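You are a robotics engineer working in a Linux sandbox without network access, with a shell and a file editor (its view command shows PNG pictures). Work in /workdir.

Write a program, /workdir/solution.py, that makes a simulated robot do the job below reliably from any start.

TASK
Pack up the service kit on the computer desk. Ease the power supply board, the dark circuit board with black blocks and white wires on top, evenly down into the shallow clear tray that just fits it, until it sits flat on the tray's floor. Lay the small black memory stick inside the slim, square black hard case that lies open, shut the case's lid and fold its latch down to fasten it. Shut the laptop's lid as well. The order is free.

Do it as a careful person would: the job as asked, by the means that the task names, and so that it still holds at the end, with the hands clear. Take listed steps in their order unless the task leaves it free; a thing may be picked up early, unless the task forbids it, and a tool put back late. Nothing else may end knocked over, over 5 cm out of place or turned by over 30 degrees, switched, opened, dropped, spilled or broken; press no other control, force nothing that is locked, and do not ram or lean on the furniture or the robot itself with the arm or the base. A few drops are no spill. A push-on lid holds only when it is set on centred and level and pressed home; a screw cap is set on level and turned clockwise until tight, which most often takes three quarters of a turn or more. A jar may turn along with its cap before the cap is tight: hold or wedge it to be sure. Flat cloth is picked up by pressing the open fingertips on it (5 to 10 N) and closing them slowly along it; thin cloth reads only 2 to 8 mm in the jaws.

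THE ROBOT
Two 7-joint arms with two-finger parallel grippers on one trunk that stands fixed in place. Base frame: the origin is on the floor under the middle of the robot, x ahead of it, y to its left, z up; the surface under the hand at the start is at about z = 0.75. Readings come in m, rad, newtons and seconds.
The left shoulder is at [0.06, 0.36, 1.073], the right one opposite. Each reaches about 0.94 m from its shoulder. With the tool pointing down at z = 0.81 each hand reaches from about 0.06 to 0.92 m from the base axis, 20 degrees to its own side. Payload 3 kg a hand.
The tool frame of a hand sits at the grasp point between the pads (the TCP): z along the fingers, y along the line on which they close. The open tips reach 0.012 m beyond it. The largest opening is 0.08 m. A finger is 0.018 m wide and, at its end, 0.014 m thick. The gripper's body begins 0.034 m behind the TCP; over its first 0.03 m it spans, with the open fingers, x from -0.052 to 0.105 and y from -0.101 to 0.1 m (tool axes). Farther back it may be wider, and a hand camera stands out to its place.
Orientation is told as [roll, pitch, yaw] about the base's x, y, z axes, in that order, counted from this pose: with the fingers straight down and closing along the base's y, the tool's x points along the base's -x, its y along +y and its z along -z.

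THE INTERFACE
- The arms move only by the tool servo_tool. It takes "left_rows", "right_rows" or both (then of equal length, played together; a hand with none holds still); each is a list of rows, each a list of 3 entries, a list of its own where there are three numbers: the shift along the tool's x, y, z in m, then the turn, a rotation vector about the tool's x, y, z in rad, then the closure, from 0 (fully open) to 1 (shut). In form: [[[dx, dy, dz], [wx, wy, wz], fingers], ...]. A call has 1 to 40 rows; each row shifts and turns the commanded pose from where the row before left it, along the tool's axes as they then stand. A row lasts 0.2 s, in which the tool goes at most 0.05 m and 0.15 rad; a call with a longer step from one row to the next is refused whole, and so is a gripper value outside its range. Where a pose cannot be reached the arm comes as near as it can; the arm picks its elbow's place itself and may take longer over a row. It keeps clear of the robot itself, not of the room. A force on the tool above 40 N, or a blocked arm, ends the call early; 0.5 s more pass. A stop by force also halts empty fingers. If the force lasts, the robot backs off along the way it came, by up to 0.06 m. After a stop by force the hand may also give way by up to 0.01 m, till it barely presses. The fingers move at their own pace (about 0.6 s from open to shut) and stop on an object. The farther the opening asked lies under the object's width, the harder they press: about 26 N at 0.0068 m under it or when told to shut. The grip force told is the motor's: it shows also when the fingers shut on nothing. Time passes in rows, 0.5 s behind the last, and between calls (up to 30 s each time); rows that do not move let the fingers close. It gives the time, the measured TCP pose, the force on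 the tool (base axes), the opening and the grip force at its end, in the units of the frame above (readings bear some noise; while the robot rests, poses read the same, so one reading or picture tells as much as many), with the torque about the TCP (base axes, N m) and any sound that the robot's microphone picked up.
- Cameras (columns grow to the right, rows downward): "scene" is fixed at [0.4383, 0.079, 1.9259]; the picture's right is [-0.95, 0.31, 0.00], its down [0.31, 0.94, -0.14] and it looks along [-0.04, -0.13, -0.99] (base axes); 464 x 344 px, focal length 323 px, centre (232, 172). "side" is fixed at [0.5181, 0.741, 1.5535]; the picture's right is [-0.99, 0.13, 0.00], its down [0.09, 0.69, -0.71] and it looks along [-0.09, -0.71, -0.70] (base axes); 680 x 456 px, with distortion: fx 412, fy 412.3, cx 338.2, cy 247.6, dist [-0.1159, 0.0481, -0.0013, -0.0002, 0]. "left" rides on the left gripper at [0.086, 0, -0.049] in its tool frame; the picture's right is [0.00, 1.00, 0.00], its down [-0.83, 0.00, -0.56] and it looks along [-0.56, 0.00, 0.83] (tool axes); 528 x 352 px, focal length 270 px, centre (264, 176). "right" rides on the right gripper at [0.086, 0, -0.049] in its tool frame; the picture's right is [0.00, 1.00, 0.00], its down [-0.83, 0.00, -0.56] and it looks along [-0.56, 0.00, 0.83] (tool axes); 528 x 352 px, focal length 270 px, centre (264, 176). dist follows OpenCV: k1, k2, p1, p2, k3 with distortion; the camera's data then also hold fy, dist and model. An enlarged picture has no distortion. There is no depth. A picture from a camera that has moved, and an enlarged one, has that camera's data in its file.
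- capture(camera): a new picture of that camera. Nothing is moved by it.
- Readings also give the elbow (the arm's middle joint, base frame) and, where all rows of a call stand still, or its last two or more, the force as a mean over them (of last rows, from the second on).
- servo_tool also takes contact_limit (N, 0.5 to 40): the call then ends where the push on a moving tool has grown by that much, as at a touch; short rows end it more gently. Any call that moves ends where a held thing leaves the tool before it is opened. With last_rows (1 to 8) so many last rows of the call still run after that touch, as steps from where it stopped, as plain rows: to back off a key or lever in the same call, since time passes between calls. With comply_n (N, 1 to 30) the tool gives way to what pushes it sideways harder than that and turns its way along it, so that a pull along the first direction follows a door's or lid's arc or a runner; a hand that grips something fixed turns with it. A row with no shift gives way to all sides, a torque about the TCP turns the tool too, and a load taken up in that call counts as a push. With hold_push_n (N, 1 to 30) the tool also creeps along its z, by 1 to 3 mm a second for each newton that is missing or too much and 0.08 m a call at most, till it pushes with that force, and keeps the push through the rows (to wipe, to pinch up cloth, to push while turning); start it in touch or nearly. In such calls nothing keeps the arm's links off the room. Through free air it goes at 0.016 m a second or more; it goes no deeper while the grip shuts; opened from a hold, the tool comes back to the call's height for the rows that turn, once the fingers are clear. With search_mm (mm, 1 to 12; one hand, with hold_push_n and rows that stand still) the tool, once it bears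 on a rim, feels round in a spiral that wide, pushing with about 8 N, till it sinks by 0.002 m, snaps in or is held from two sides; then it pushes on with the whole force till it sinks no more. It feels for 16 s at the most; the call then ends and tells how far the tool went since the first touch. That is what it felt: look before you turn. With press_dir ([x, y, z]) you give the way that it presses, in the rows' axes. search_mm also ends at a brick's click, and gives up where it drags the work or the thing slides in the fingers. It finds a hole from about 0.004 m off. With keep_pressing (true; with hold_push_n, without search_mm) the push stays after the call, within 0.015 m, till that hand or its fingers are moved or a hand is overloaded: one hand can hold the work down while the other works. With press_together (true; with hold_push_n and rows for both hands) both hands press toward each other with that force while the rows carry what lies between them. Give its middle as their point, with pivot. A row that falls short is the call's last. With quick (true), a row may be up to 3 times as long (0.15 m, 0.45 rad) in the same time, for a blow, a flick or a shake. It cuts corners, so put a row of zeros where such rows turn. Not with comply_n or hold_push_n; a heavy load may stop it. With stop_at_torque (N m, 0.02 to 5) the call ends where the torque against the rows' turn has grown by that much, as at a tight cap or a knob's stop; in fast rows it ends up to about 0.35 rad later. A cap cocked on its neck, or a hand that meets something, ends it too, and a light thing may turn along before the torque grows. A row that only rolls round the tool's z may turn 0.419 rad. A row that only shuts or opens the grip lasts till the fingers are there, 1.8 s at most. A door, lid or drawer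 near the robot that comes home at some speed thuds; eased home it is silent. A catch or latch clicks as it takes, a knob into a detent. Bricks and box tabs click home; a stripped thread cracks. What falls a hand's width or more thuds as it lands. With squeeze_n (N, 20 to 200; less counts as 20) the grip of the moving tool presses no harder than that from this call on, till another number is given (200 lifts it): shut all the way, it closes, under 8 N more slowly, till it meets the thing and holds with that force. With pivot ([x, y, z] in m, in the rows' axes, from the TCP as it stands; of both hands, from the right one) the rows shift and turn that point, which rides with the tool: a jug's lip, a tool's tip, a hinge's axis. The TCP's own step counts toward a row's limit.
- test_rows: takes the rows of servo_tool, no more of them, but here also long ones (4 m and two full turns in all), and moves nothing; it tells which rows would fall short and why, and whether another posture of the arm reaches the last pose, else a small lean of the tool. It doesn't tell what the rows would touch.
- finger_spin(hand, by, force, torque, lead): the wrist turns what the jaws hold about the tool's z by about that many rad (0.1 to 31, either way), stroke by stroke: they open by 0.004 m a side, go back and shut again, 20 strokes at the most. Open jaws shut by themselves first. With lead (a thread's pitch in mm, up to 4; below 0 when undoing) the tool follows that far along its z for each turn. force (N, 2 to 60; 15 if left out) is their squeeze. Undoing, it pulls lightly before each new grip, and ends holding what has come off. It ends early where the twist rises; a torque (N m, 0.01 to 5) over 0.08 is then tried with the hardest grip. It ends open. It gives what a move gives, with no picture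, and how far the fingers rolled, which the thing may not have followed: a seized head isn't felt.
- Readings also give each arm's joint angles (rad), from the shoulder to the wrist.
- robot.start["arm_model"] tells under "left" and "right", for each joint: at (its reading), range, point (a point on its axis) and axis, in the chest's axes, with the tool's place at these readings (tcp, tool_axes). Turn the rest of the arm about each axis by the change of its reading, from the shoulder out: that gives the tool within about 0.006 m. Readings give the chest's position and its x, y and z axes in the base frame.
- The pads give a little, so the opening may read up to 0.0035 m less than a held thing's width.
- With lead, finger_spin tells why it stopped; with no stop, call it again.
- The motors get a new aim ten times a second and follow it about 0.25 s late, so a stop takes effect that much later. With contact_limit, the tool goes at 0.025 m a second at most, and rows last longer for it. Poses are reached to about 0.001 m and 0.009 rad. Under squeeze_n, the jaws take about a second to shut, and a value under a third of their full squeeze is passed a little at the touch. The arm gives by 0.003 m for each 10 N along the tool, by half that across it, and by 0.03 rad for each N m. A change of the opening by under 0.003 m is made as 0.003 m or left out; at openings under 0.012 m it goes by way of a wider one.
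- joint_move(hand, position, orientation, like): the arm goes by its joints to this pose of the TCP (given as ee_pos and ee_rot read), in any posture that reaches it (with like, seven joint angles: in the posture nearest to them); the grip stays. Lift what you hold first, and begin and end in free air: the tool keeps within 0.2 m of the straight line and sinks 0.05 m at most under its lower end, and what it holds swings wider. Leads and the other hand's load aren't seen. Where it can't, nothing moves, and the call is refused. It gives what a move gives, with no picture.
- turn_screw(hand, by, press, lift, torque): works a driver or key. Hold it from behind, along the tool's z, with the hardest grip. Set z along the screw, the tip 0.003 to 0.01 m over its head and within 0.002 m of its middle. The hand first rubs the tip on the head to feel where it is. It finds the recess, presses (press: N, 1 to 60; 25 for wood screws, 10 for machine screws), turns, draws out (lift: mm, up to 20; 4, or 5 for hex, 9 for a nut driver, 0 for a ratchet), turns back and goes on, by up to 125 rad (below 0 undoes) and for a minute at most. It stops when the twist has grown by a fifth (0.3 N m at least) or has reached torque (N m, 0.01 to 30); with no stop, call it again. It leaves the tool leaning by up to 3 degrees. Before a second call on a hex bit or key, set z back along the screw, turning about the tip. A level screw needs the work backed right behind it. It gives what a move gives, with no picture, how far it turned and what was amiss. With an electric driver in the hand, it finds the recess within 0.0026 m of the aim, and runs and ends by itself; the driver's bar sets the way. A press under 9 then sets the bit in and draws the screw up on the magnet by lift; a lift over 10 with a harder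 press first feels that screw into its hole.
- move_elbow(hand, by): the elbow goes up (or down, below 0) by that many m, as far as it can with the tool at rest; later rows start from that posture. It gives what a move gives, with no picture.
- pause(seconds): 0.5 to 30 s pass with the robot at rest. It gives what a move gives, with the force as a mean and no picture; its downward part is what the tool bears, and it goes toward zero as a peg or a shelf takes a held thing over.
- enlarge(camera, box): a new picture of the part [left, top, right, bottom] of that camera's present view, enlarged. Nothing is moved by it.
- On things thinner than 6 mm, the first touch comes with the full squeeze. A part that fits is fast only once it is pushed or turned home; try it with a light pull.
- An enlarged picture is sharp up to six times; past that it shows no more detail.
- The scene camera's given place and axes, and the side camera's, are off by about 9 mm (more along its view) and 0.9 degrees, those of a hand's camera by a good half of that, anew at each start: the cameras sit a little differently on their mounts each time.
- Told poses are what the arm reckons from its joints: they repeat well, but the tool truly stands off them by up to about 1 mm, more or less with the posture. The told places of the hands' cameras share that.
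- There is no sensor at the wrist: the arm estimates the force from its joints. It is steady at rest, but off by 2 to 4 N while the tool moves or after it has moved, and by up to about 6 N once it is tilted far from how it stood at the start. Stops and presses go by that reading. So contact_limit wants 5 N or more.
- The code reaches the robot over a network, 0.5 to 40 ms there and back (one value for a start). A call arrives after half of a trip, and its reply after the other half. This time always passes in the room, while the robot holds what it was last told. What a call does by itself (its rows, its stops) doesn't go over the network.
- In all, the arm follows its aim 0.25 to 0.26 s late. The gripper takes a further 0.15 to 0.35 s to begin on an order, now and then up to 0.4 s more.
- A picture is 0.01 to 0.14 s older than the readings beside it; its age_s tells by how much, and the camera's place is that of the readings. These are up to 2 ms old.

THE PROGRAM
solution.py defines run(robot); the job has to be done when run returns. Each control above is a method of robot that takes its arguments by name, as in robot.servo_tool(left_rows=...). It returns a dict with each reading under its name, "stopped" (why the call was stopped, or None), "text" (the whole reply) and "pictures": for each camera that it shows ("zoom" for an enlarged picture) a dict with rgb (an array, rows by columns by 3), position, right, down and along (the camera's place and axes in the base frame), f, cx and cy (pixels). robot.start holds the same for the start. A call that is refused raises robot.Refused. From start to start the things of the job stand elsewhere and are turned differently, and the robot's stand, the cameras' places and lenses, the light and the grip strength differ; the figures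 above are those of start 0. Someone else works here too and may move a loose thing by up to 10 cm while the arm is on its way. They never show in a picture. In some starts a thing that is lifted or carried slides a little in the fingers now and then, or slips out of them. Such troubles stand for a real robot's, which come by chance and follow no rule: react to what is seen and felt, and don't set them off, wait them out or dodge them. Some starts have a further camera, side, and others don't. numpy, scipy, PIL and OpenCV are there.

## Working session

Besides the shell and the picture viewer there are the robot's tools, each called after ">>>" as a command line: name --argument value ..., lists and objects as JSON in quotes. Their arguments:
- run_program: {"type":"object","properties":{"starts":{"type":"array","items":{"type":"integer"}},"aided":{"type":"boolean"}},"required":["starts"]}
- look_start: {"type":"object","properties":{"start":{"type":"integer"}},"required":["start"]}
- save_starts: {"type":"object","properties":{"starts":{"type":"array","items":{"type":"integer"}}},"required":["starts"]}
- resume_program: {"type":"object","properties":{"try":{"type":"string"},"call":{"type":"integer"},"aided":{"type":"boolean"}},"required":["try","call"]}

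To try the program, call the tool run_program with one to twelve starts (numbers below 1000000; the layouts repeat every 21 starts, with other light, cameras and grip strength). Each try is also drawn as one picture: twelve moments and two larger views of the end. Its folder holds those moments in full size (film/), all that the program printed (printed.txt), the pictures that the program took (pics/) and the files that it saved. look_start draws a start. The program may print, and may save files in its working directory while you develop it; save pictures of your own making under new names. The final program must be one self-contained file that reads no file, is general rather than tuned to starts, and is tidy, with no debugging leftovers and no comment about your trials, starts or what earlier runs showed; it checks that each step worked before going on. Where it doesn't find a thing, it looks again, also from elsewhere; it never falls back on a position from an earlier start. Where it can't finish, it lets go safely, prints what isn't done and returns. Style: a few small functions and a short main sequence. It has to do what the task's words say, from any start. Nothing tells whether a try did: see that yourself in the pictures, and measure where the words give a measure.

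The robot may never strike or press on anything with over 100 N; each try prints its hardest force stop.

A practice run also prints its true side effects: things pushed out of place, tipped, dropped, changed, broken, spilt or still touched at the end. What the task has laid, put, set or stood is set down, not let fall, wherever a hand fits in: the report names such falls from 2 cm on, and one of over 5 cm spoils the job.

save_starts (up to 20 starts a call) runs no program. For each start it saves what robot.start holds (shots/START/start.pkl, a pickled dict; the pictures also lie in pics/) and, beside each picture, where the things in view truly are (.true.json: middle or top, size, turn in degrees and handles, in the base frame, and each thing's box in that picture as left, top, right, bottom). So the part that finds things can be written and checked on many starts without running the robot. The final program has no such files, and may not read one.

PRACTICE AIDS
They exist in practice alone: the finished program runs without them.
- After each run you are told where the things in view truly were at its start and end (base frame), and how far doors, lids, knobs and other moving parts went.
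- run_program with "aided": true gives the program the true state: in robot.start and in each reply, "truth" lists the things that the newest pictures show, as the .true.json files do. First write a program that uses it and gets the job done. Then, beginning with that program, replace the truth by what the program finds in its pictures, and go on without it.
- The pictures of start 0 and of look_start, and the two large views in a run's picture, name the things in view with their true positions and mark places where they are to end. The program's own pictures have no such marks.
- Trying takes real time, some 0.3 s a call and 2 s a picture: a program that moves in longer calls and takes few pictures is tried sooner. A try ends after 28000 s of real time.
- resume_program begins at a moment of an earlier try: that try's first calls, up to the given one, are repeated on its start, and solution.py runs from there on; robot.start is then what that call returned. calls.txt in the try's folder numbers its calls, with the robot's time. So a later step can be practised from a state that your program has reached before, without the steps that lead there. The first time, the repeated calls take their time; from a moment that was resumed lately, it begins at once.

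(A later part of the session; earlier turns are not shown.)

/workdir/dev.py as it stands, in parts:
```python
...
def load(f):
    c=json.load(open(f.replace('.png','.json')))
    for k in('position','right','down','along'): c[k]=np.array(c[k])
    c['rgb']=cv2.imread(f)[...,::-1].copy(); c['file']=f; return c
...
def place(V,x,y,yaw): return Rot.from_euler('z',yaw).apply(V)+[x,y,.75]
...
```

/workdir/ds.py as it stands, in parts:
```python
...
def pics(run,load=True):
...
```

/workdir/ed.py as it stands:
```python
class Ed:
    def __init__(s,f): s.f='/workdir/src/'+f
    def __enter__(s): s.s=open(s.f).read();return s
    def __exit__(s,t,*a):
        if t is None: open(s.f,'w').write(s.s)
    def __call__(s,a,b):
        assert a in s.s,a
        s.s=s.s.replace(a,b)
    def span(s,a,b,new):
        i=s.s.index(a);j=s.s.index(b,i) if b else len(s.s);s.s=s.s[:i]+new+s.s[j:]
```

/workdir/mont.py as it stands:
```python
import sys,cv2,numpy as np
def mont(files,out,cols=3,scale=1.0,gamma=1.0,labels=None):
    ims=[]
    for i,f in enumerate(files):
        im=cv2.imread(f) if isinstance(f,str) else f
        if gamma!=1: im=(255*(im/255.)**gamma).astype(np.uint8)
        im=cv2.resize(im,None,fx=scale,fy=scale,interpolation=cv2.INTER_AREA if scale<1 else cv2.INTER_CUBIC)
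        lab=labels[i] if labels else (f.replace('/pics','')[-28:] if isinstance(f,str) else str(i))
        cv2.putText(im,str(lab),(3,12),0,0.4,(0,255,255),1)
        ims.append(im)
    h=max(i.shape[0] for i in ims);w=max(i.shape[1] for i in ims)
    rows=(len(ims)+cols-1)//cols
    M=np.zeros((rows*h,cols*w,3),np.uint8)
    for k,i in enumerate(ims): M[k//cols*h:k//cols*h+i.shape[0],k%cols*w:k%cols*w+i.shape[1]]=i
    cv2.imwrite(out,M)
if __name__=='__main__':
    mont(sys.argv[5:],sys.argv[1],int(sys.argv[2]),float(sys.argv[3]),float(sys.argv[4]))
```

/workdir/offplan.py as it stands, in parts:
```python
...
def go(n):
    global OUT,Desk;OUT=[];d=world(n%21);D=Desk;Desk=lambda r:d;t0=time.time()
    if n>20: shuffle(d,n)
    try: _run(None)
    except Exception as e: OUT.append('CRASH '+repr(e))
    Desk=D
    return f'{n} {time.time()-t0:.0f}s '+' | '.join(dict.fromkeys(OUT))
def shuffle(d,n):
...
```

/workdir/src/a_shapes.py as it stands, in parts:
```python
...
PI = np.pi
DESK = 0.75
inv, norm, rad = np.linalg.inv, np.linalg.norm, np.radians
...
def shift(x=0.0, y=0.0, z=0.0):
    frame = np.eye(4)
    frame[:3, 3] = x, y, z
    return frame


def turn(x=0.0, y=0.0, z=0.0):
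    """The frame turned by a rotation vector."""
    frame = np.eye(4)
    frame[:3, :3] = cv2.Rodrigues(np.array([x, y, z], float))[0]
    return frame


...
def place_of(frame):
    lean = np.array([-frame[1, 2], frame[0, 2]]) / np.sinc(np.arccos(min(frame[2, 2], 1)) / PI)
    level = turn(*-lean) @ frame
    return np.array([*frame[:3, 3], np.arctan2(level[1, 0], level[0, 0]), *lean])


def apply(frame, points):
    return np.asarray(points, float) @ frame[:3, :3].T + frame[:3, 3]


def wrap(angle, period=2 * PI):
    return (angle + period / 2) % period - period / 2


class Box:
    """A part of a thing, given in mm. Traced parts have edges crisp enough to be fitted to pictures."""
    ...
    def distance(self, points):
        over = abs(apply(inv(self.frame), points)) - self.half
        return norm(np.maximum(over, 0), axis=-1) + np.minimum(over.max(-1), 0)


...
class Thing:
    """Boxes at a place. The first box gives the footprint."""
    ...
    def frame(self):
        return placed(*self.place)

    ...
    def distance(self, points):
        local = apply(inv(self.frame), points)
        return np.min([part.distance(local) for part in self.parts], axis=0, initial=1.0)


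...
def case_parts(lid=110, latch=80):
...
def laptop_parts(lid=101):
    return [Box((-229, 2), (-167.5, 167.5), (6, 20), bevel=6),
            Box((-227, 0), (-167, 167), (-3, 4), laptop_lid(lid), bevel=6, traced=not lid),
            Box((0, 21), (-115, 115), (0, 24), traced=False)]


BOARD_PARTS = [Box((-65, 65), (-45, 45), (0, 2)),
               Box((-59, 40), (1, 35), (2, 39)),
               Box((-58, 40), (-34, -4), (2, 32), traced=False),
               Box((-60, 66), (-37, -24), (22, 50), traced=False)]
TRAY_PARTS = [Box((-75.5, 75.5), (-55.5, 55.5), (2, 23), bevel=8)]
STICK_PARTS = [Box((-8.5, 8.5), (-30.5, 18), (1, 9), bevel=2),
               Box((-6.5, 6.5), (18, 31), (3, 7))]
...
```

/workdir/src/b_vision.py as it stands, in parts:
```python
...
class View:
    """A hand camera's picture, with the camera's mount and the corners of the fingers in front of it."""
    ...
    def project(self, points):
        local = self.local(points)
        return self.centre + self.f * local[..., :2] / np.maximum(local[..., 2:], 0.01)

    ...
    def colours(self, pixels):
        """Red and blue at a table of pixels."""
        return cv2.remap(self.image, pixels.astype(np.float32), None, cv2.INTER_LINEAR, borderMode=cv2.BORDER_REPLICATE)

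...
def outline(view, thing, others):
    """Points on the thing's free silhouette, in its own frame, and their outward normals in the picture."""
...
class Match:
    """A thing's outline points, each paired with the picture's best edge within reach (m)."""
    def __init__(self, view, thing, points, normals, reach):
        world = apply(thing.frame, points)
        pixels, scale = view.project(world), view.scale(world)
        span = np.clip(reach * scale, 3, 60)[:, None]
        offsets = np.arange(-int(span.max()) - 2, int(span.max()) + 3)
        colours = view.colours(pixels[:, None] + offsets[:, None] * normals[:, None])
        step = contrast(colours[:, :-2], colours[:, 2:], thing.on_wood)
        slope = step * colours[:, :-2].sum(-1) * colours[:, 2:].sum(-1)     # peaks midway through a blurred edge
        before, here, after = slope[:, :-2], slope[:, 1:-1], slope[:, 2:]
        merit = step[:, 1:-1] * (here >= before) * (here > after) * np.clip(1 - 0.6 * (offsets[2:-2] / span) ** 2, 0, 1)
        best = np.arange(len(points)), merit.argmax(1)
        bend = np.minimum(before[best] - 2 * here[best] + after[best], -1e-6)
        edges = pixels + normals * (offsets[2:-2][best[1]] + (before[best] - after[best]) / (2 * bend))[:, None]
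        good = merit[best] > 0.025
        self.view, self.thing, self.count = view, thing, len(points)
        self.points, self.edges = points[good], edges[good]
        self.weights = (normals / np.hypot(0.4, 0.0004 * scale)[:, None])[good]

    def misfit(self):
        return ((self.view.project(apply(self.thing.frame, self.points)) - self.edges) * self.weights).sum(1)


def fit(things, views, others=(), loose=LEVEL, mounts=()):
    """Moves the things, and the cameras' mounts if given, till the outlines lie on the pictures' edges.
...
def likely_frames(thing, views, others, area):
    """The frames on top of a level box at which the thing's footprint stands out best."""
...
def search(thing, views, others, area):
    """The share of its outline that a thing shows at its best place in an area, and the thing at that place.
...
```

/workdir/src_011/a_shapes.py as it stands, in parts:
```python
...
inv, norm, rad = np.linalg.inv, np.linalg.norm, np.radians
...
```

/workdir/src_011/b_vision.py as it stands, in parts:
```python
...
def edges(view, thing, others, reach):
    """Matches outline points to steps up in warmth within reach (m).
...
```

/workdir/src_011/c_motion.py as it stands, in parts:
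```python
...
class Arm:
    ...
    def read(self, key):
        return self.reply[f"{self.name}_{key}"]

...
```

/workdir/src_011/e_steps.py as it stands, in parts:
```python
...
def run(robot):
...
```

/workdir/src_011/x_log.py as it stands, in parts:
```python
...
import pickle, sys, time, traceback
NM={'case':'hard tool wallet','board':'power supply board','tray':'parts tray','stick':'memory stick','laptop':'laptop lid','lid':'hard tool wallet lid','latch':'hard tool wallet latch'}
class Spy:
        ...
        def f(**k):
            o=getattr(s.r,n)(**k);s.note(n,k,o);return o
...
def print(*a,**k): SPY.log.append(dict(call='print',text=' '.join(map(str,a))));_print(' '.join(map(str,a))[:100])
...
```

```bash
cd /workdir && cat > pv.py <<'E'
# offline perception helpers
import sys,time,pickle,ds,glob
from multiprocessing import Pool
from mont import mont
exec(open('src/a_shapes.py').read()+open('src/b_vision.py').read())
cv2.setNumThreads(1)
NM={'case':'hard tool wallet','board':'power supply board','tray':'parts tray','stick':'memory stick'}
def tplace(T,n):
    if n=='laptop': return np.array([*T['laptop lid']['pivot'][:2],DESK,0,0,0])
    t=T[NM[n]];return np.array([*(t.get('centre') or t['top'])[:2],t['foot_top_z'][0] if n in('stick','board') else DESK,rad(t['yaw']),0,0])
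def mk(c,m):
    h=c['hand'];o=c['o'];w=o[h+'_width']/2
    F=shift(*o[h+'_ee_pos'])@turn(*Rotation.from_euler('xyz',o[h+'_ee_rot']).as_rotvec())@np.diag([-1.,1,-1,1])
    v=View(c,m,[apply(F,[[x,s*(w+y),z] for x in(-.011,.011) for y,z in((-.001,.013),(.016,.013),(-.001,-.04),(.035,-.04))]) for s in(-1,1)]);v.c=c;return v
def err(t,T):
    d=t.place-tplace(T,t.name);return f'{t.name[:2]} {d[0]*1e3:4.1f} {d[1]*1e3:4.1f} {np.degrees(wrap(d[3],PI if t.name=="tray" else 2*PI)):4.1f}'
def draw(v,things,sc=1.5,gamma=.6):
    im=cv2.resize((255*(v.c['rgb'][...,::-1]/255)**gamma).astype(np.uint8),None,fx=sc,fy=sc,interpolation=cv2.INTER_CUBIC)
    for t in things:
        P,N=outline(v,t,[x for x in things if x is not t])
        if not len(P): continue
        for u in v.project(apply(t.frame,P)): cv2.circle(im,tuple(np.int32(((u+.5)*sc-.5)*16).tolist()),16,(255,0,255),-1,16,4)
        m=Match(v,t,P,N,.003)
        for u in v.project(apply(t.frame,m.points[abs(m.misfit())<2.5])): cv2.circle(im,tuple(np.int32(((u+.5)*sc-.5)*16).tolist()),18,(0,255,0),-1,16,4)
    return im
RUNS=lambda p:sorted(f[5:] for f in glob.glob(f'runs/{p}_*'))
E
cat > t9.py <<'E'
exec(open('pv.py').read())
def go(run):
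    D=[c for c in ds.pics(run) if c['hand']!='scene'][:11];T=D[-1]['T'];t0=time.time()
    M={'left':np.zeros(6),'right':np.zeros(6)};V={h:[mk(c,M[h]) for c in D if c['hand']==h] for h in M};out=[run[-2:]]
    s,lap=search(Thing('laptop',laptop_parts()),V['left'][:1],[],Box((350,850),(-150,350),(750,750)));out.append(f'L{s:.2f}')
    fit([lap],V['left']+V['right'],mounts=list(M.values()));found=[lap]
    for n,p,h,ar in(('stick',STICK_PARTS,'left',((-300,0),(-200,310))),('case',case_parts(),'right',((-280,150),(-680,-200))),('board',BOARD_PARTS,'right',((-280,150),(-680,-200))),('tray',TRAY_PARTS,'right',((-280,150),(-680,-200)))):
        s,t=search(Thing(n,p),V[h][1:],found,Box(*ar,(0,0),lap.frame));found.append(t)
        alt=max([a for a,b in search.all if norm((b.place-t.place)[:2])>.04],default=0);fl=max([a for a,b in search.all if norm((b.place-t.place)[:2])<.04 and abs(wrap((b.place-t.place)[3]))>1],default=0)
        out.append(f'{n[0]}{s:.2f}/{fl:.2f}/{alt:.2f}')
        fit(found,V['left']+V['right'],mounts=list(M.values()))
    pickle.dump((M,{t.name:t.place for t in found}),open(f'runs/{run}/fit.pkl','wb'))
    mont([draw(v,found,1) for v in V['left']+V['right']],f'v/{run}.png',3)
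    return ' '.join(out).replace('0.','.')+' | '+' | '.join(err(t,T) for t in found)+f' {time.time()-t0:.0f}s'
for r in Pool(2).map(go,RUNS('011'),1): print(r)
E
OMP_NUM_THREADS=1 python3 t9.py
```

```text
22 L.53 s.57/.53/.40 c.23/.15/.14 b.17/.15/.11 t.13/.13/.11 | la -181.8 -0.5 179.6 | st  1.1  2.0 -1.4 | ca 260.2 595.2 157.9 | bo -64.7 857.3 171.0 | tr 16.5 688.7 -77.0 11s
23 L.72 s.57/.54/.30 c.63/.38/.29 b.62/.59/.52 t.61/.61/.26 | la -0.9 -1.9 -0.2 | st  2.7  1.1  1.3 | ca  0.9  0.3 -0.3 | bo -1.2 -0.2 -0.3 | tr  0.3 -2.8  0.3 18s
26 L.51 s.51/.46/.41 c.32/.31/.26 b.25/.24/.21 t.23/.23/.14 | la -62.6 64.1 90.1 | st -1.3 -1.2 -0.7 | ca 366.7 262.2 143.0 | bo 350.8 712.4 -48.8 | tr 180.9 164.6 43.6 12s
28 L.76 s.54/.53/.29 c.73/.39/.30 b.65/.52/.54 t.66/.66/.00 | la -0.6  0.8  0.0 | st -2.3  2.4 178.8 | ca  2.2  3.9  0.2 | bo  1.2  3.0  0.1 | tr  0.1  1.7 -0.5 15s
31 L.56 s.40/.27/.30 c.19/.14/.19 b.18/.18/.16 t.15/.15/.10 | la -183.5 -0.3 -179.8 | st 363.5 -251.2 81.0 | ca 46.4 580.2 134.6 | bo -38.1 813.1 61.2 | tr 58.9 821.8 30.7 12s
34 L.66 s.54/.53/.35 c.64/.37/.26 b.66/.58/.52 t.71/.71/.00 | la  1.7  0.4  0.4 | st -0.6 -0.7  1.7 | ca  4.8  0.6  0.9 | bo  4.7  1.1 -0.7 | tr  3.5  1.5 -0.1 15s
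38 L.68 s.29/.26/.27 c.36/.32/.32 b.33/.32/.25 t.25/.25/.05 | la -60.4 -63.0 -90.3 | st -32.5 -93.7 -32.4 | ca -354.2 237.4 -8.1 | bo -145.8 470.5 -133.9 | tr -407.4 415.0 27.2 14s
39 L.65 s.37/.37/.34 c.37/.33/.35 b.41/.35/.26 t.22/.22/.17 | la -63.7 -63.8 -90.7 | st -11.9 -35.1 -11.8 | ca -270.8 165.9 179.7 | bo -164.2 370.2 -9.1 | tr -400.6 627.7 71.7 17s
40 L.69 s.37/.26/.28 c.34/.30/.18 b.25/.25/.00 t.19/.19/.09 | la -61.7 -63.6 -90.6 | st -39.1 -27.2 -14.7 | ca -148.0 75.0 -8.5 | bo -298.8 301.7 -90.6 | tr -311.1 116.8 -21.9 15s
44 L.56 s.38/.29/.23 c.20/.16/.16 b.17/.17/.14 t.16/.16/.10 | la -177.0 -0.9 179.5 | st 300.6 -472.7 77.6 | ca 122.1 578.2 -55.5 | bo -141.2 835.9 155.0 | tr 69.5 894.5 24.9 13s
52 L.54 s.40/.40/.23 c.25/.21/.12 b.17/.17/.16 t.14/.14/.10 | la -183.3  0.7 178.2 | st 357.9 -249.3 -102.8 | ca 57.2 577.3 -69.6 | bo -52.4 794.7 -30.1 | tr 102.3 771.8 -72.2 12s
55 L.57 s.38/.33/.28 c.19/.14/.16 b.16/.16/.14 t.14/.14/.08 | la -180.0 -0.6 179.2 | st 347.4 -349.2 -115.9 | ca 195.7 636.2 -42.7 | bo -36.7 856.3 -67.9 | tr 42.7 695.4  8.3 13s
```

```bash
cd /workdir && python3 - <<'E'
from ed import Ed
with Ed('b_vision.py') as e:
    e('''def search(thing, views, others, area):''','''def search(thing, views, others, area, most_yaw=PI):''')
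    e('''    for frame in likely_frames(thing, views, others, area):
''','''    for frame in likely_frames(thing, views, others, area):
        if abs(place_of(frame)[3]) > most_yaw:
            continue
''')
    e("return max(found, key=lambda pair: pair[0])","return max(found, key=lambda pair: pair[0], default=(0, None))")
E
sed -i 's/(750,750)))/(750,750)),.5)/' t9.py; OMP_NUM_THREADS=1 python3 t9.py
```

```text
22 L.49 s.62/.55/.34 c.62/.38/.32 b.64/.55/.53 t.70/.70/.09 | la -1.5 -1.9 -0.3 | st  1.4  1.8 -1.6 | ca -1.1  1.2 -0.4 | bo -1.7 -0.6 -1.3 | tr  0.5 -1.1 -0.3 16s
23 L.72 s.57/.54/.30 c.63/.38/.29 b.62/.59/.52 t.61/.61/.26 | la -0.9 -1.9 -0.2 | st  2.7  1.1  1.3 | ca  0.9  0.3 -0.3 | bo -1.2 -0.2 -0.3 | tr  0.3 -2.8  0.3 17s
26 L.51 s.55/.47/.33 c.61/.38/.31 b.61/.56/.38 t.70/.70/.30 | la -0.4 -0.2  0.2 | st -2.9 -0.5  2.0 | ca -0.5 -0.4  0.0 | bo -1.5 -1.4 -1.0 | tr  0.6  0.5  0.4 17s
28 L.76 s.54/.53/.29 c.73/.39/.30 b.65/.52/.54 t.66/.66/.00 | la -0.6  0.8  0.0 | st -2.3  2.4 178.8 | ca  2.2  3.9  0.2 | bo  1.2  3.0  0.1 | tr  0.1  1.7 -0.5 16s
31 L.52 s.51/.50/.35 c.65/.39/.30 b.61/.51/.55 t.69/.69/.20 | la  0.4 -0.8 -0.0 | st -1.8  0.8 -1.3 | ca  1.7  0.3  0.2 | bo  0.7 -1.7 -0.5 | tr  1.3 -0.8  0.3 16s
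34 L.66 s.54/.53/.35 c.64/.37/.26 b.66/.58/.52 t.71/.71/.00 | la  1.7  0.4  0.4 | st -0.6 -0.7  1.7 | ca  4.8  0.6  0.9 | bo  4.7  1.1 -0.7 | tr  3.5  1.5 -0.1 16s
38 L.54 s.55/.49/.32 c.72/.40/.34 b.61/.51/.48 t.63/.63/.23 | la  0.7 -0.8 -0.2 | st -0.4  3.0  2.3 | ca  4.4  0.6  0.8 | bo  2.0  0.9 -1.5 | tr  2.0 -0.7  0.5 17s
39 L.52 s.56/.54/.22 c.68/.50/.33 b.67/.56/.59 t.75/.75/.32 | la  0.8 -0.0  0.2 | st -0.5  2.8 -175.9 | ca  0.7  1.2 -0.1 | bo  0.0 -0.1 -0.5 | tr  2.3 -3.0  0.0 15s
40 L.54 s.52/.50/.29 c.68/.40/.31 b.68/.58/.48 t.67/.67/.00 | la  1.1  0.9  0.4 | st -1.0  1.2  2.4 | ca  0.9 -1.1 -1.1 | bo  1.3 -0.1 -0.6 | tr  1.9  1.4  0.0 16s
44 L.52 s.53/.53/.32 c.53/.39/.27 b.58/.57/.52 t.60/.60/.26 | la -0.2 -1.3  0.0 | st  1.5  0.4  2.0 | ca  1.3  0.2  0.6 | bo -1.2 -1.0 179.5 | tr  0.8 -2.6  0.3 17s
52 L.51 s.58/.53/.34 c.60/.40/.28 b.59/.50/.56 t.67/.67/.20 | la -1.4 -2.7 -0.4 | st -1.8  0.5 -1.2 | ca  0.3 -1.7  0.0 | bo -0.1 -2.6 -0.6 | tr -0.1 -1.4  0.3 16s
55 L.33 s.53/.48/.31 c.63/.36/.29 b.61/.52/.51 t.67/.67/.00 | la  0.7 -2.4 -0.1 | st -0.9 -1.3 176.8 | ca  1.9 -0.1  0.3 | bo  0.4  0.5 -0.4 | tr  0.1 -0.4 -0.4 17s
```

View /workdir/v/011_start34.png

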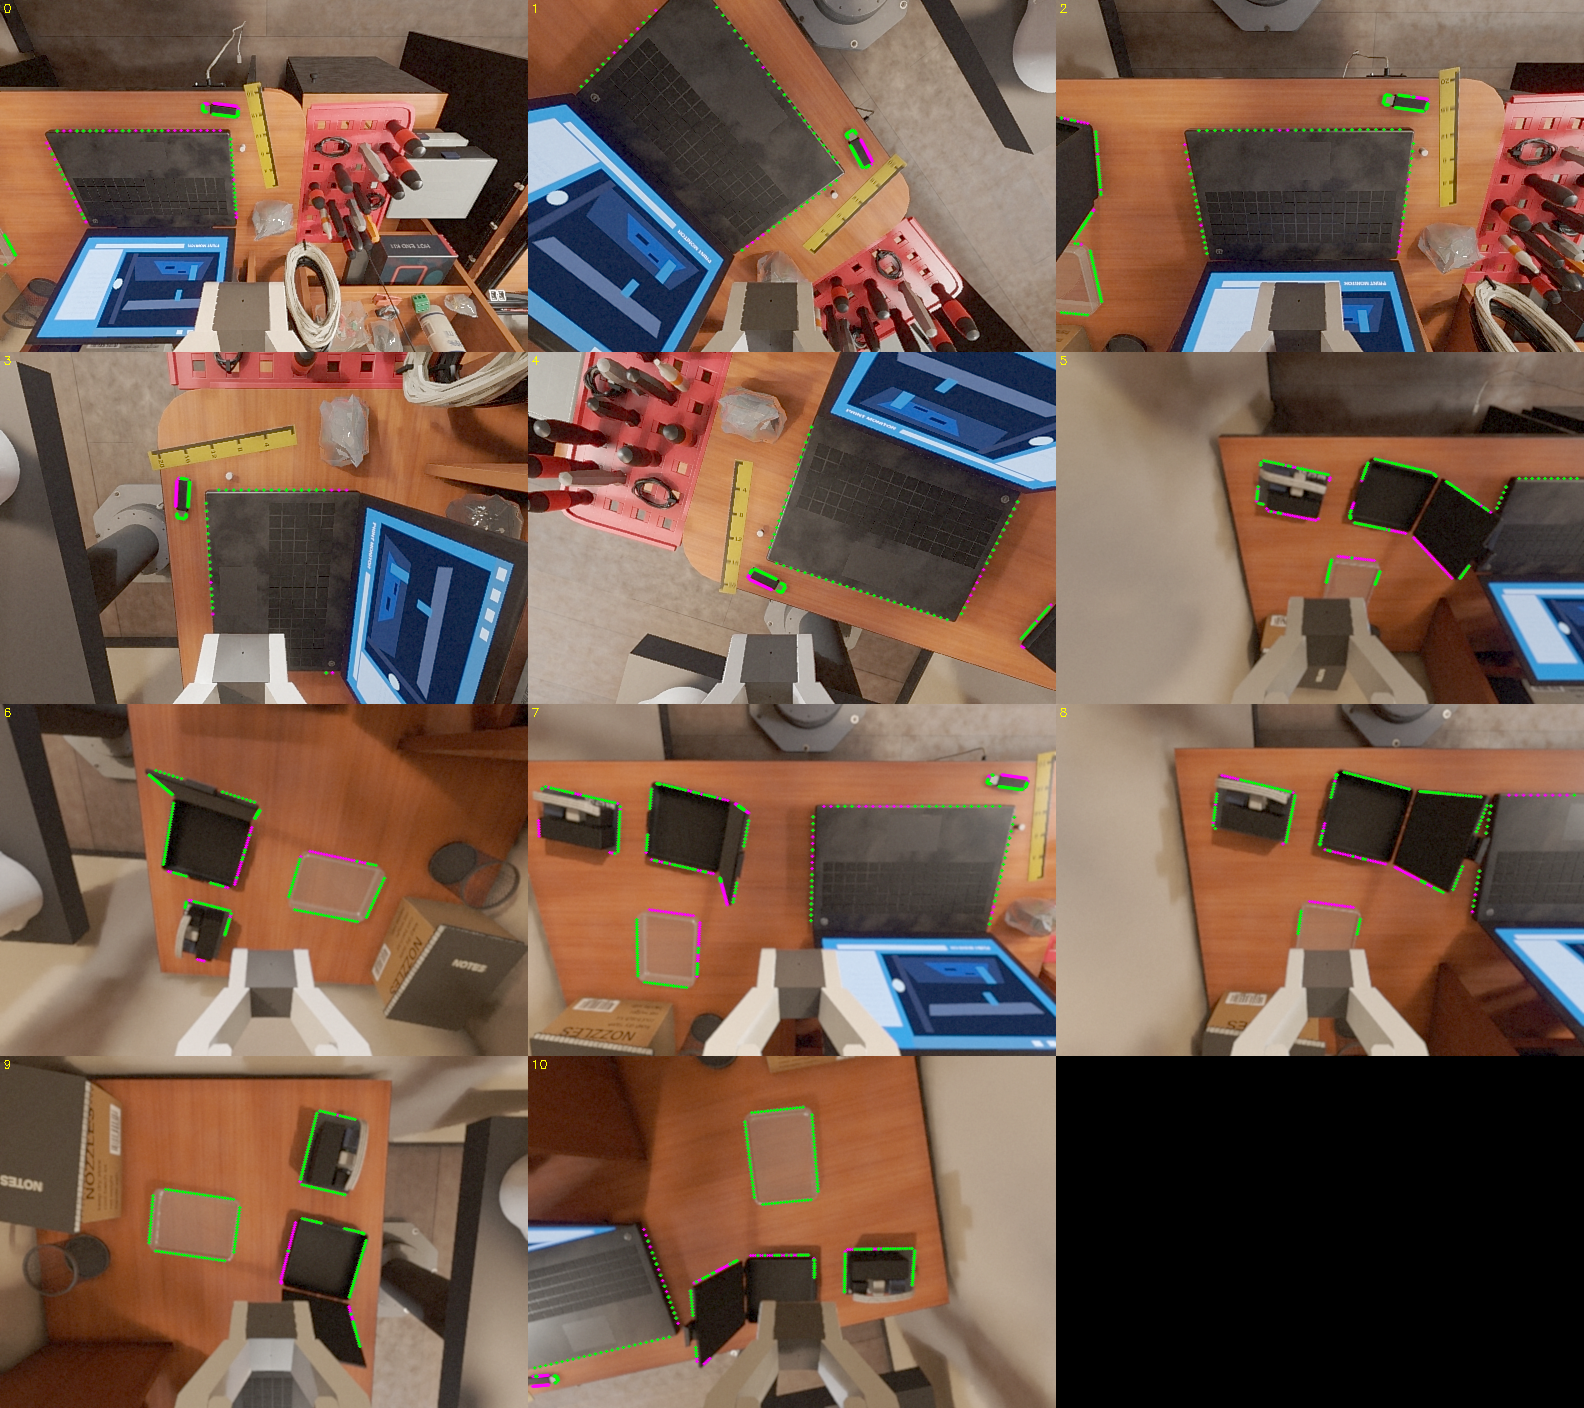

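```bash
cd /workdir && python3 - <<'E'
import pickle,numpy as np,glob,json
print({tuple(json.load(open(f)).keys()) for f in glob.glob('runs/011_*/pics/*_right.json')+glob.glob('shots/*/pics/*_left.json')})
L=[e for e in pickle.load(open('runs/011_start34/log.pkl','rb')) if 'o' in e]
for k in range(6,24):
    o=L[k]['o'];print(k,L[k]['call'],o.get('t'),o.get('left_ee_pos'),o.get('left_ee_rot'))
E
cat > t7.py <<'E'
# refit box sizes on tour + close pictures, with the truth as a prior
exec(open('pv.py').read())
parts={'laptop':laptop_parts(),'stick':STICK_PARTS,'case':case_parts(),'tray':TRAY_PARTS,'board':BOARD_PARTS}
traced=[(n,i) for n in parts for i,p in enumerate(parts[n]) if p.traced]
sets=[]
for run in RUNS(sys.argv[1]):
    A=[c for c in ds.pics(run) if c['hand']!='scene'];D=A[:11];T=D[-1]['T'];M,_=pickle.load(open(f'runs/{run}/fit.pkl','rb'))
    th=[Thing(n,parts[n],place=tplace(T,n)) for n in parts];Z=[(mk(c,M[c['hand']]),list(parts)) for c in D]
    for c in A:
        n={'stow_stick/pick/approach/_confirm':'stick','stow_stick/pick/_confirm':'stick','seat_board/pick/approach/_confirm':'board','seat_board/pick/_confirm':'board','stow_stick/_confirm':'case','shut_case/approach/_confirm':'case'}.get(c['tag'])
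        if n and abs(tplace(c['T'],n)-tplace(T,n)).max()<1e-4 and (n!='case' or c['T']['hard tool wallet lid']['now']>109): Z.append((mk(c,M[c['hand']]),[n]))
    sets.append((run,th,Z,M,T))
tot={k:np.zeros(6) for k in traced}
for it in range(6):
    nd=6*len(traced)+1;k=12+3*len(parts);N=nd+k*len(sets);H=np.zeros((N,N));g=np.zeros(N);allr=[]
    for si,(s,th,Z,M,T) in enumerate(sets):
        o=nd+k*si
        for ti,t in enumerate(th):
            for v,names in Z:
                if t.name not in names: continue
                P,nn=outline(v,t,[x for x in th if x is not t and (len(names)>1)])
                if not len(P): continue
                mt=Match(v,t,P,nn,.004);P=mt.points
                if not len(P): continue
                f=lambda P:((v.project(apply(t.frame,P))-mt.edges)*mt.weights).sum(1)
                r=f(P);J=np.zeros((len(r),N));allr.append(r);m=v.mount;om=o+6*(v.c['hand']=='right')
                J[:,nd-1]=norm(mt.weights,axis=1)*float(sys.argv[2])
                for j in range(6): m[j]+=1e-5;J[:,om+j]=(f(P)-r)/1e-5;m[j]-=1e-5
                for q,j in enumerate(LEVEL): t.place[j]+=1e-5;J[:,o+12+3*ti+q]=(f(P)-r)/1e-5;t.place[j]-=1e-5
                own=np.argmin([abs(p.distance(P))+(not p.traced) for p in t.parts],0)
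                for i,p in enumerate(t.parts):
                    if not p.traced: continue
                    sl=apply(inv(p.frame),P)/p.half;b=6*traced.index((t.name,i))
                    for a in range(3):
                        d=(f(P+1e-5*p.frame[:3,a])-r)/1e-5*(own==i)
                        J[:,b+2*a]=d*(1-sl[:,a])/2;J[:,b+2*a+1]=d*(1+sl[:,a])/2
                w=1/(1+(r/1.5)**2)/15;H+=J.T@(J*w[:,None]);g+=J.T@(w*r)
            sg=np.array([.0007,.0007,.006]);ii=o+12+3*ti+np.arange(3);H[ii,ii]+=1/sg**2;g[ii]+=(t.place-tplace(T,t.name))[LEVEL]/sg**2
        ii=o+np.arange(12);sg=np.array(([.003,.003,.007]+[.006]*3)*2);H[ii,ii]+=1/sg**2;g[ii]+=np.r_[M['left'],M['right']]/sg**2
    ii=np.arange(nd-1);H[ii,ii]+=1/.002**2;g[ii]+=np.concatenate(list(tot.values()))/.002**2;H[nd-1,nd-1]+=1e-3
    d=-np.linalg.solve(H,g);print('med',np.median(abs(np.concatenate(allr))).round(3),'px bias',d[nd-1].round(2))
    for b,(n,i) in enumerate(traced):
        p=parts[n][i];dd=d[6*b:6*b+6].reshape(3,2);tot[n,i]+=dd.ravel()
        sl=apply(inv(p.frame),p.corners)/p.half;p.half=p.half+(dd[:,1]-dd[:,0])/2;p.frame=p.frame@shift(*dd.mean(1));p.corners=apply(p.frame,sl*p.half)
    for si,(s,th,Z,M,T) in enumerate(sets):
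        o=nd+k*si;M['left']+=d[o:o+6];M['right']+=d[o+6:o+12]
        for ti,t in enumerate(th): t.place[LEVEL]+=d[o+12+3*ti:o+15+3*ti]
for k in tot: print(k,(tot[k]*1e3).round(1))
for s,th,Z,M,T in sets:
    pickle.dump(M,open(f'runs/{s}/true_mount.pkl','wb'))
    m0=M['right'].copy();q=fit(th,[v for v,n in Z[:11]],mounts=list(M.values()));print(s[-2:],round(q[0]/q[1],2),' | '.join(err(t,T) for t in th),(m0*1e3).round(),((M['right']-m0)*1e3).round())
E
OMP_NUM_THREADS=2 python3 t7.py 011 1 | head -15;  python3 t7.py 011 0
```

```text
{('position', 'right', 'down', 'along', 'f', 'cx', 'cy', 'age_s')}
6 servo_tool 7.0 [0.4264, 0.2567, 1.1146] [-0.04, 0.233, 0.702]
7 servo_tool 7.9 [0.4617, 0.2228, 1.0988] [0.002, 0.293, 0.895]
8 capture None None None
9 servo_tool 9.9 [0.4166, 0.1814, 1.0932] [-0.017, 0.207, 0.197]
10 servo_tool 10.9 [0.4053, 0.1705, 1.091] [0.002, 0.192, -0.002]
11 capture None None None
12 servo_tool 12.9 [0.448, 0.2356, 1.094] [0.03, 0.185, -0.728]
13 servo_tool 14.8 [0.4928, 0.3008, 1.0983] [0.016, 0.281, -1.463]
14 servo_tool 15.6 [0.499, 0.31, 1.0983] [-0.004, 0.299, -1.569]
15 capture None None None
16 servo_tool 17.6 [0.495, 0.309, 1.1009] [0.036, 0.305, -2.281]
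17 joint_move 18.8 [0.4949, 0.309, 1.1011] [0.035, 0.305, -2.281]
18 servo_tool 20.3 [0.4927, 0.3085, 1.1021] [0.002, 0.4, -2.803]
19 capture None None None
20 servo_tool 22.4 [0.4365, 0.3259, 1.1221] [0.208, 0.199, -1.957]
21 servo_tool 24.3 [0.3801, 0.3454, 1.1423] [0.162, 0.0, -1.167]
22 servo_tool 26.2 [0.3243, 0.3618, 1.1615] [0.042, -0.028, -0.352]
23 servo_tool 27.4 [0.3, 0.3699, 1.1692] [0.003, 0.002, 0.002]
med 2.11 px bias -0.43
med 1.765 px bias -0.42
med 1.689 px bias -0.4
med 1.633 px bias -0.38
med 1.572 px bias -0.37
med 1.535 px bias -0.37
('laptop', 0) [-1.2 -0.  -2.1 -0.1  2.6 -2.3]
('stick', 0) [-0.  -0.  -0.9  0.   3.6 -4. ]
('stick', 1) [-0.3  0.1  0.   0.2  1.  -0.3]
('case', 0) [ 0.6 -0.1 -1.9  0.3  4.   1.3]
('case', 1) [ 1.2 -0.7  0.1  0.  -0.7  0.1]
('tray', 0) [-0.2  0.9 -0.3  0.6  2.4  1.3]
('board', 0) [-2.2  0.4 -0.9  1.6 -0.2 -0.2]
('board', 1) [-0.2 -2.2 -1.  -0.3  0.  -0.1]
22 0.76 la -0.9 -0.9 -0.2 | st  0.8  1.2 -0.9 | ca -0.7  0.8 -0.3 | tr -0.3 -0.4 -0.2 | bo -2.0 -1.3 -0.9 [4. 4. 5. 3. 6. 1.] [ 1. -2. -2. -4. -2.  1.]
med 2.11 px bias -0.0
med 1.451 px bias -0.0
med 1.152 px bias -0.0
med 1.066 px bias -0.0
med 1.045 px bias -0.0
med 1.002 px bias -0.0
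('laptop', 0) [-0.4  0.  -0.6 -1.   3.8 -4.1]
('stick', 0) [ 0.4 -0.4 -0.6 -0.   2.8 -3.8]
('stick', 1) [ 0.1 -0.3  0.  -0.3  0.8 -1.4]
('case', 0) [ 1.4 -1.  -1.   1.1  5.3 -0.2]
('case', 1) [ 1.9 -1.5  1.3  0.   0.3 -0.4]
('tray', 0) [ 0.6 -0.1  0.7 -0.3  3.9 -0. ]
('board', 0) [-1.2 -0.4  1.6  0.8 -0.6 -1.8]
('board', 1) [ 0.6 -3.1 -0.8 -1.3 -0.  -1. ]
22 0.81 la -1.1 -0.7 -0.2 | st  1.0  0.4 -0.4 | ca  0.3  0.5  0.0 | tr -0.3 -0.1 -0.2 | bo -1.2 -1.0 -0.4 [5. 4. 6. 2. 5. 1.] [-0. -0. -1.  0.  1.  1.]
23 0.88 la -0.5  0.0 -0.1 | st  1.1  0.9 -0.6 | ca -0.5  0.1 -0.5 | tr -0.5 -1.2  0.4 | bo -0.5  0.8 -0.5 [ 3. -1.  5. -5.  5.  1.] [ 1.  1. -1.  2. -2.  0.]
26 0.8 la -0.9  0.5  0.0 | st -2.1 -0.8  1.3 | ca -0.4 -0.4 -0.7 | tr -0.1  0.1  0.3 | bo -1.4  0.3 -1.1 [ 1.  2.  5.  7. -7. -1.] [ 1. -1. -0. -2. -1.  0.]
28 0.84 la -0.2  1.6 -0.0 | st -0.9  0.7  0.8 | ca  0.8  3.1  0.7 | tr  0.5  2.2 -0.2 | bo  0.1  2.3  0.3 [  2.  -8.  -6.   5.  -5. -10.] [ 1. -0. -0. -0. -1. -2.]
31 0.84 la -0.3  0.5 -0.0 | st -0.6  0.4 -0.4 | ca  0.0  0.7  0.3 | tr  0.9 -0.6  0.4 | bo -0.1 -1.0 -0.2 [ 6. -2. -1. -5. -0. -4.] [ 1.  1. -1.  2. -2.  0.]
34 0.88 la  0.9 -0.3 -0.1 | st  0.8 -0.9 -0.7 | ca  3.1  2.0  1.1 | tr  3.3  0.9 -0.1 | bo  3.0  0.4 -0.1 [-2.  4. -3. -1. -1. -5.] [ 0.  1.  0.  1. -0. -1.]
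38 0.82 la  1.0  0.6 -0.0 | st -0.4  1.0  0.3 | ca  2.4  1.1  0.7 | tr  1.7  0.8  0.5 | bo  1.9  0.9 -0.7 [-6.  1.  1. -6. -3. -1.] [ 2.  0. -1.  1. -3. -0.]
39 0.89 la  0.3 -0.8 -0.1 | st  1.4  1.3 -0.3 | ca  0.8  0.9  0.1 | tr  1.5 -0.7 -0.0 | bo  0.0 -0.7 -0.4 [-1.  1. 19.  8. -2. -1.] [-0. -0. -1. -1.  1.  0.]
40 0.85 la  0.9  1.0  0.1 | st -0.7  0.4  0.7 | ca  1.2 -0.6 -0.6 | tr  1.2  0.5  0.2 | bo  1.2  1.3 -0.5 [ 1. -1. 15.  0. -8. -2.] [-0.  2. -1.  3.  0.  0.]
44 0.83 la -0.8  0.2  0.0 | st -0.1  0.9  0.1 | ca  0.1  0.2 -0.2 | tr -0.3 -1.2  0.4 | bo -0.3  0.4 -0.6 [5. 4. 2. 7. 4. 3.] [ 1. -0. -1. -0. -1.  0.]
52 0.76 la -1.3 -0.3 -0.2 | st -1.5 -0.4 -0.1 | ca -0.9 -0.9  0.2 | tr -0.5 -1.5  0.3 | bo -2.2 -2.9  0.0 [-2.  2.  0.  1. -1.  1.] [ 1.  0. -2.  1. -3.  0.]
55 0.85 la  0.5 -1.6 -0.2 | st  0.8 -1.9 -0.4 | ca  0.5  0.3  0.4 | tr -0.2 -0.5 -0.2 | bo  0.2 -0.7 -0.5 [ -1.  -1.   7.  -2.   3. -12.] [-0.  0. -1.  1.  1.  0.]
```

```bash
cd /workdir && python3 - <<'E'
from ed import Ed
with Ed('b_vision.py') as e:
    e("slope = step * colours[:, :-2].sum(-1) * colours[:, 2:].sum(-1)  ","slope = step * colours[:, 1:-1].sum(-1) ** POW  ")
E
sed -i 's/^cv2.setNumThreads(1)/cv2.setNumThreads(1);import os;POW=float(os.environ.get("POW",3))/' pv.py
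sed -i 's/^tot={k/bias=0\ntot={k/; s/mt.weights).sum(1)$/mt.weights).sum(1)+bias*norm(mt.weights,axis=1)/; s/d=-np.linalg.solve(H,g);print/d=-np.linalg.solve(H,g);bias+=d[nd-1]\n    if it==5: print/; s/d\[nd-1\].round(2)/round(bias,2)/' t7.py
export OMP_NUM_THREADS=1; for p in 2 4; do (POW=$p python3 t7.py 011 1 | head -9 > /tmp/o$p) & done; wait; for p in 1 3; do (POW=$p python3 t7.py 011 1 | head -9 > /tmp/o$p) & done; wait; cat /tmp/o[1234]
```

```text
med 0.829 px bias -1.12
('laptop', 0) [-1.8 -0.  -2.5  0.2  3.  -3.2]
('stick', 0) [-0.3  0.2 -0.8  0.   2.6 -3.7]
('stick', 1) [-1.1  0.9 -0.   1.   0.8 -0.5]
('case', 0) [ 0.3  0.1 -1.8  0.8  3.3 -0.1]
('case', 1) [ 0.9 -0.5  0.   0.  -0.4  0. ]
('tray', 0) [-1.2  1.8 -1.2  1.5  2.   1.7]
('board', 0) [-1.2  0.5 -0.3  1.8  0.5 -1.1]
('board', 1) [-0.1 -1.8 -0.9 -0.4 -0.   0.1]
med 1.112 px bias -0.12
('laptop', 0) [-0.9 -0.  -1.  -0.6  5.3 -2.5]
('stick', 0) [ 0.2 -0.3 -1.2  0.   5.  -3.2]
('stick', 1) [ 0.1 -0.3 -0.  -0.3  1.5 -1.2]
('case', 0) [ 0.9 -0.2 -1.8  1.6  4.3  0.5]
('case', 1) [ 1.7 -0.9  1.4  0.  -0.7  0.2]
('tray', 0) [ 0.5  0.   0.6 -0.1  3.6  0.6]
('board', 0) [-1.4  0.4 -0.2  1.3 -0.6  0.3]
('board', 1) [ 0.4 -2.5 -0.6 -0.4  0.  -0.3]
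med 1.148 px bias 1.16
('laptop', 0) [ 0.2 -0.   0.8 -1.8  8.5 -3.2]
('stick', 0) [ 0.5 -0.6 -0.4  0.   6.   0.1]
('stick', 1) [ 1.6 -1.8  0.  -1.7  1.2 -2. ]
('case', 0) [ 0.5 -0.  -0.9 -0.4  0.7  0.1]
('case', 1) [ 2.  -1.6  2.7 -0.  -0.6 -0. ]
('tray', 0) [ 2.6 -2.   2.9 -2.   6.6 -1.8]
('board', 0) [ 0.2 -0.6  1.5  0.1 -1.4 -1.3]
('board', 1) [-0.7 -2.2 -0.6  0.1  0.  -1.4]
med 0.968 px bias 1.48
('laptop', 0) [ 0.5  0.   1.3 -1.8 11.4 -3.1]
('stick', 0) [ 0.6 -0.5 -0.4  0.   4.4 -2.8]
('stick', 1) [ 2.3 -2.5  0.  -2.4  2.  -2. ]
('case', 0) [-0.1  0.2 -1.  -0.5  1.1 -0.2]
('case', 1) [ 1.9 -1.2  2.8 -0.  -0.6  0.1]
('tray', 0) [ 3.3 -2.6  3.6 -2.7  8.  -2.2]
('board', 0) [ 0.4 -0.7  1.6  0.  -1.3 -1.5]
('board', 1) [-1.  -0.5 -0.5  0.3  0.  -1.3]
```

```bash
cd /workdir && python3 - <<'E'
from ed import Ed
with Ed('b_vision.py') as e:
    e("""        self.points, self.edges = points[good], edges[good]
""","""        sides = view.colours(edges[:, None] + [[-3], [3]] * normals[:, None]).sum(-1)
        self.points, self.edges, self.glare = points[good], edges[good], (np.diff(np.log(sides)) * normals)[good]
""")
s=open('t7.py').read()
s=s.replace("+bias*norm(mt.weights,axis=1)","-bias[2*si+(v.c['hand']=='right')]*(mt.glare*mt.weights).sum(1)").replace("bias=0","bias=np.zeros(24)").replace("nd=6*len(traced)+1","nd=6*len(traced)+24")
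s=s.replace("J[:,nd-1]=norm(mt.weights,axis=1)*float(sys.argv[2])","J[:,nd-24+2*si+(v.c['hand']=='right')]=-(mt.glare*mt.weights).sum(1)")
s=s.replace("ii=np.arange(nd-1)","ii=np.arange(nd-24)").replace("bias+=d[nd-1]","bias+=d[nd-24:nd]").replace("round(bias,2)","bias.round(1).tolist()")
open('t7.py','w').write(s)
E
export OMP_NUM_THREADS=1; for p in 0 1; do (POW=$p python3 t7.py 011 1  > /tmp/o$p) & done; wait; for p in 2; do (POW=$p python3 t7.py 011 1 > /tmp/o$p) & done; wait; head -9 /tmp/o[012]; tail -12 /tmp/o0
```

```text
==> /tmp/o0 <==
med 0.636 px bias [1.6, 1.0, 1.6, 1.3, 1.4, 1.5, 1.6, 1.3, 1.5, 1.3, 1.1, 1.4, 2.2, 1.2, 1.5, 1.3, 2.0, 1.3, 1.9, 1.6, 1.4, 1.0, 1.4, 1.2]
('laptop', 0) [-1.3 -0.5 -1.1 -0.2  2.8 -6. ]
('stick', 0) [ 0.1 -0.1 -0.6 -0.   2.2 -4.3]
('stick', 1) [ 0.4 -0.4 -0.  -0.4  0.9 -1.9]
('case', 0) [-0.2 -0.3 -1.   0.8  2.9 -0.4]
('case', 1) [ 0.5 -0.6  1.   0.   0.2 -0.2]
('tray', 0) [ 0.5 -0.   0.7 -0.1  3.9 -0.5]
('board', 0) [ 0.4 -0.9  2.4  0.6 -1.6 -1.5]
('board', 1) [ 0.2 -1.4 -0.7 -0.8  0.  -0.5]

==> /tmp/o1 <==
med 0.71 px bias [1.1, 0.6, 1.2, 0.9, 1.1, 1.1, 1.1, 0.8, 1.2, 0.8, 0.9, 1.2, 1.6, 0.7, 1.1, 0.8, 1.5, 0.8, 1.4, 1.1, 1.0, 0.3, 1.2, 0.9]
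('laptop', 0) [-1.1  0.  -1.6 -0.2  3.5 -4.7]
('stick', 0) [ 0.2 -0.1 -0.7  0.   2.9 -4.1]
('stick', 1) [ 0.5 -0.4 -0.  -0.5  1.3 -1.9]
('case', 0) [ 0.1 -0.1 -1.2  1.1  3.2 -0.3]
('case', 1) [ 0.9 -0.6  1.1  0.   0.1 -0.1]
('tray', 0) [ 0.6 -0.2  0.9 -0.2  3.7 -0.4]
('board', 0) [-0.6 -0.3  1.3  1.  -0.9 -1.6]
('board', 1) [ 0.1 -2.2 -0.7 -0.7  0.  -0.7]

==> /tmp/o2 <==
med 0.98 px bias [0.1, -0.4, 0.9, 0.4, 0.5, 0.5, 0.4, -0.9, 0.6, -0.1, 0.5, 0.7, 0.8, -0.5, 0.6, 0.0, 0.9, -0.0, 0.9, 0.6, 0.2, -1.2, 0.7, 0.4]
('laptop', 0) [-0.9 -0.  -1.  -0.2  4.5 -2.7]
('stick', 0) [ 0.  -0.3 -0.9  0.   4.  -3.2]
('stick', 1) [ 0.4 -0.6 -0.  -0.5  1.6 -1.6]
('case', 0) [ 0.3 -0.  -1.6  1.7  2.7 -0.1]
('case', 1) [ 1.3 -0.5  1.7 -0.  -0.5  0.4]
('tray', 0) [ 0.6 -0.2  1.1 -0.   3.8  0.1]
('board', 0) [-0.8  0.4 -0.1  1.  -0.9  0.2]
('board', 1) [ 0.6 -2.4 -0.5 -0.3 -0.  -0.5]
22 0.74 la  0.2 -0.9 -0.3 | st  2.3  1.1 -0.9 | ca -1.6 -0.7 -0.9 | tr  0.7 -1.1 -0.3 | bo -2.7 -1.3  0.3 [5. 4. 5. 3. 5. 2.] [-0. -1. -2. -1.  0.  2.]
23 0.7 la  0.8 -0.1  0.0 | st  1.6  2.4  1.5 | ca  2.9  1.3  0.1 | tr  0.3 -2.7  0.5 | bo  0.7 -2.1 -0.6 [ 3. -1.  5. -4.  4.  2.] [ 1.  1. -3.  2. -2.  1.]
26 0.7 la  0.3  0.5  0.2 | st -3.7 -1.9  2.8 | ca -4.6 -1.3 -0.9 | tr  0.1 -0.0  0.4 | bo -0.8 -0.6  0.8 [ 1.  2.  5.  7. -7. -1.] [-0. -2. -0. -3.  1.  0.]
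28 0.73 la  1.2  1.7  0.0 | st -2.2  0.9  0.9 | ca  3.2  0.4  1.6 | tr  0.9  1.2 -0.4 | bo -2.6  0.4  0.9 [  2.  -8.  -7.   5.  -5. -10.] [ 0. -2. -1. -2.  0. -0.]
31 0.68 la  1.3 -0.7 -0.0 | st  0.4  0.6  1.6 | ca  2.2  1.4  2.0 | tr  1.1 -1.2  0.2 | bo -2.6 -1.7  0.3 [ 6. -2. -1. -5. -0. -3.] [ 1. -0. -0.  1. -2.  1.]
34 0.71 la  2.0 -0.1  0.0 | st  1.3 -1.8 -2.0 | ca  0.9  1.5 -1.5 | tr  3.4  1.2 -0.0 | bo  1.1 -1.8  0.5 [-2.  4. -2. -1. -1. -5.] [ 1.  1. -1.  2. -1. -0.]
38 0.71 la  2.0  0.5 -0.1 | st -1.5  2.0  1.2 | ca  5.1  1.9  1.5 | tr  2.9 -1.4  0.5 | bo -1.3 -0.7  0.8 [-5.  2.  0. -5. -3. -0.] [ 1.  0. -4.  2. -2.  1.]
39 0.67 la  1.9  0.2  0.2 | st  1.0  2.2 -1.0 | ca  0.5 -0.5 -0.2 | tr  2.6 -1.9  0.0 | bo -2.1 -3.3  0.3 [-1.  1. 18.  8. -2. -1.] [-2. -4. -4. -5.  4.  1.]
40 0.67 la  2.5  1.5  0.4 | st -1.9  0.7  0.8 | ca -0.4 -1.6 -1.5 | tr  2.3  1.3  0.5 | bo  3.0  1.6 -0.3 [ 2. -0. 15.  2. -9. -1.] [-1.  2. -3.  5.  2. -1.]
44 0.7 la  1.3 -2.3 -0.1 | st -0.3  0.7 -1.2 | ca  4.1  0.9  0.3 | tr -0.4 -1.2  0.5 | bo  2.0 -2.0 -1.1 [5. 4. 2. 8. 3. 4.] [ 1. -1.  0. -1. -1.  0.]
52 0.74 la  0.5 -1.9 -0.2 | st -1.1  1.8 -1.5 | ca  1.2  0.7  0.4 | tr -0.2 -3.1  0.1 | bo -4.1 -2.4  0.5 [-1.  2. -1.  2. -2.  3.] [-0. -0. -4.  1.  1.  2.]
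55 0.71 la  1.4 -2.6 -0.3 | st -0.4 -1.7  1.1 | ca -0.8  0.9 -0.8 | tr  0.9 -1.4 -0.5 | bo -1.7 -1.6  0.1 [ -1.  -0.   6.   0.   2. -12.] [ 0. -0. -3.  1. -1.  2.]
```

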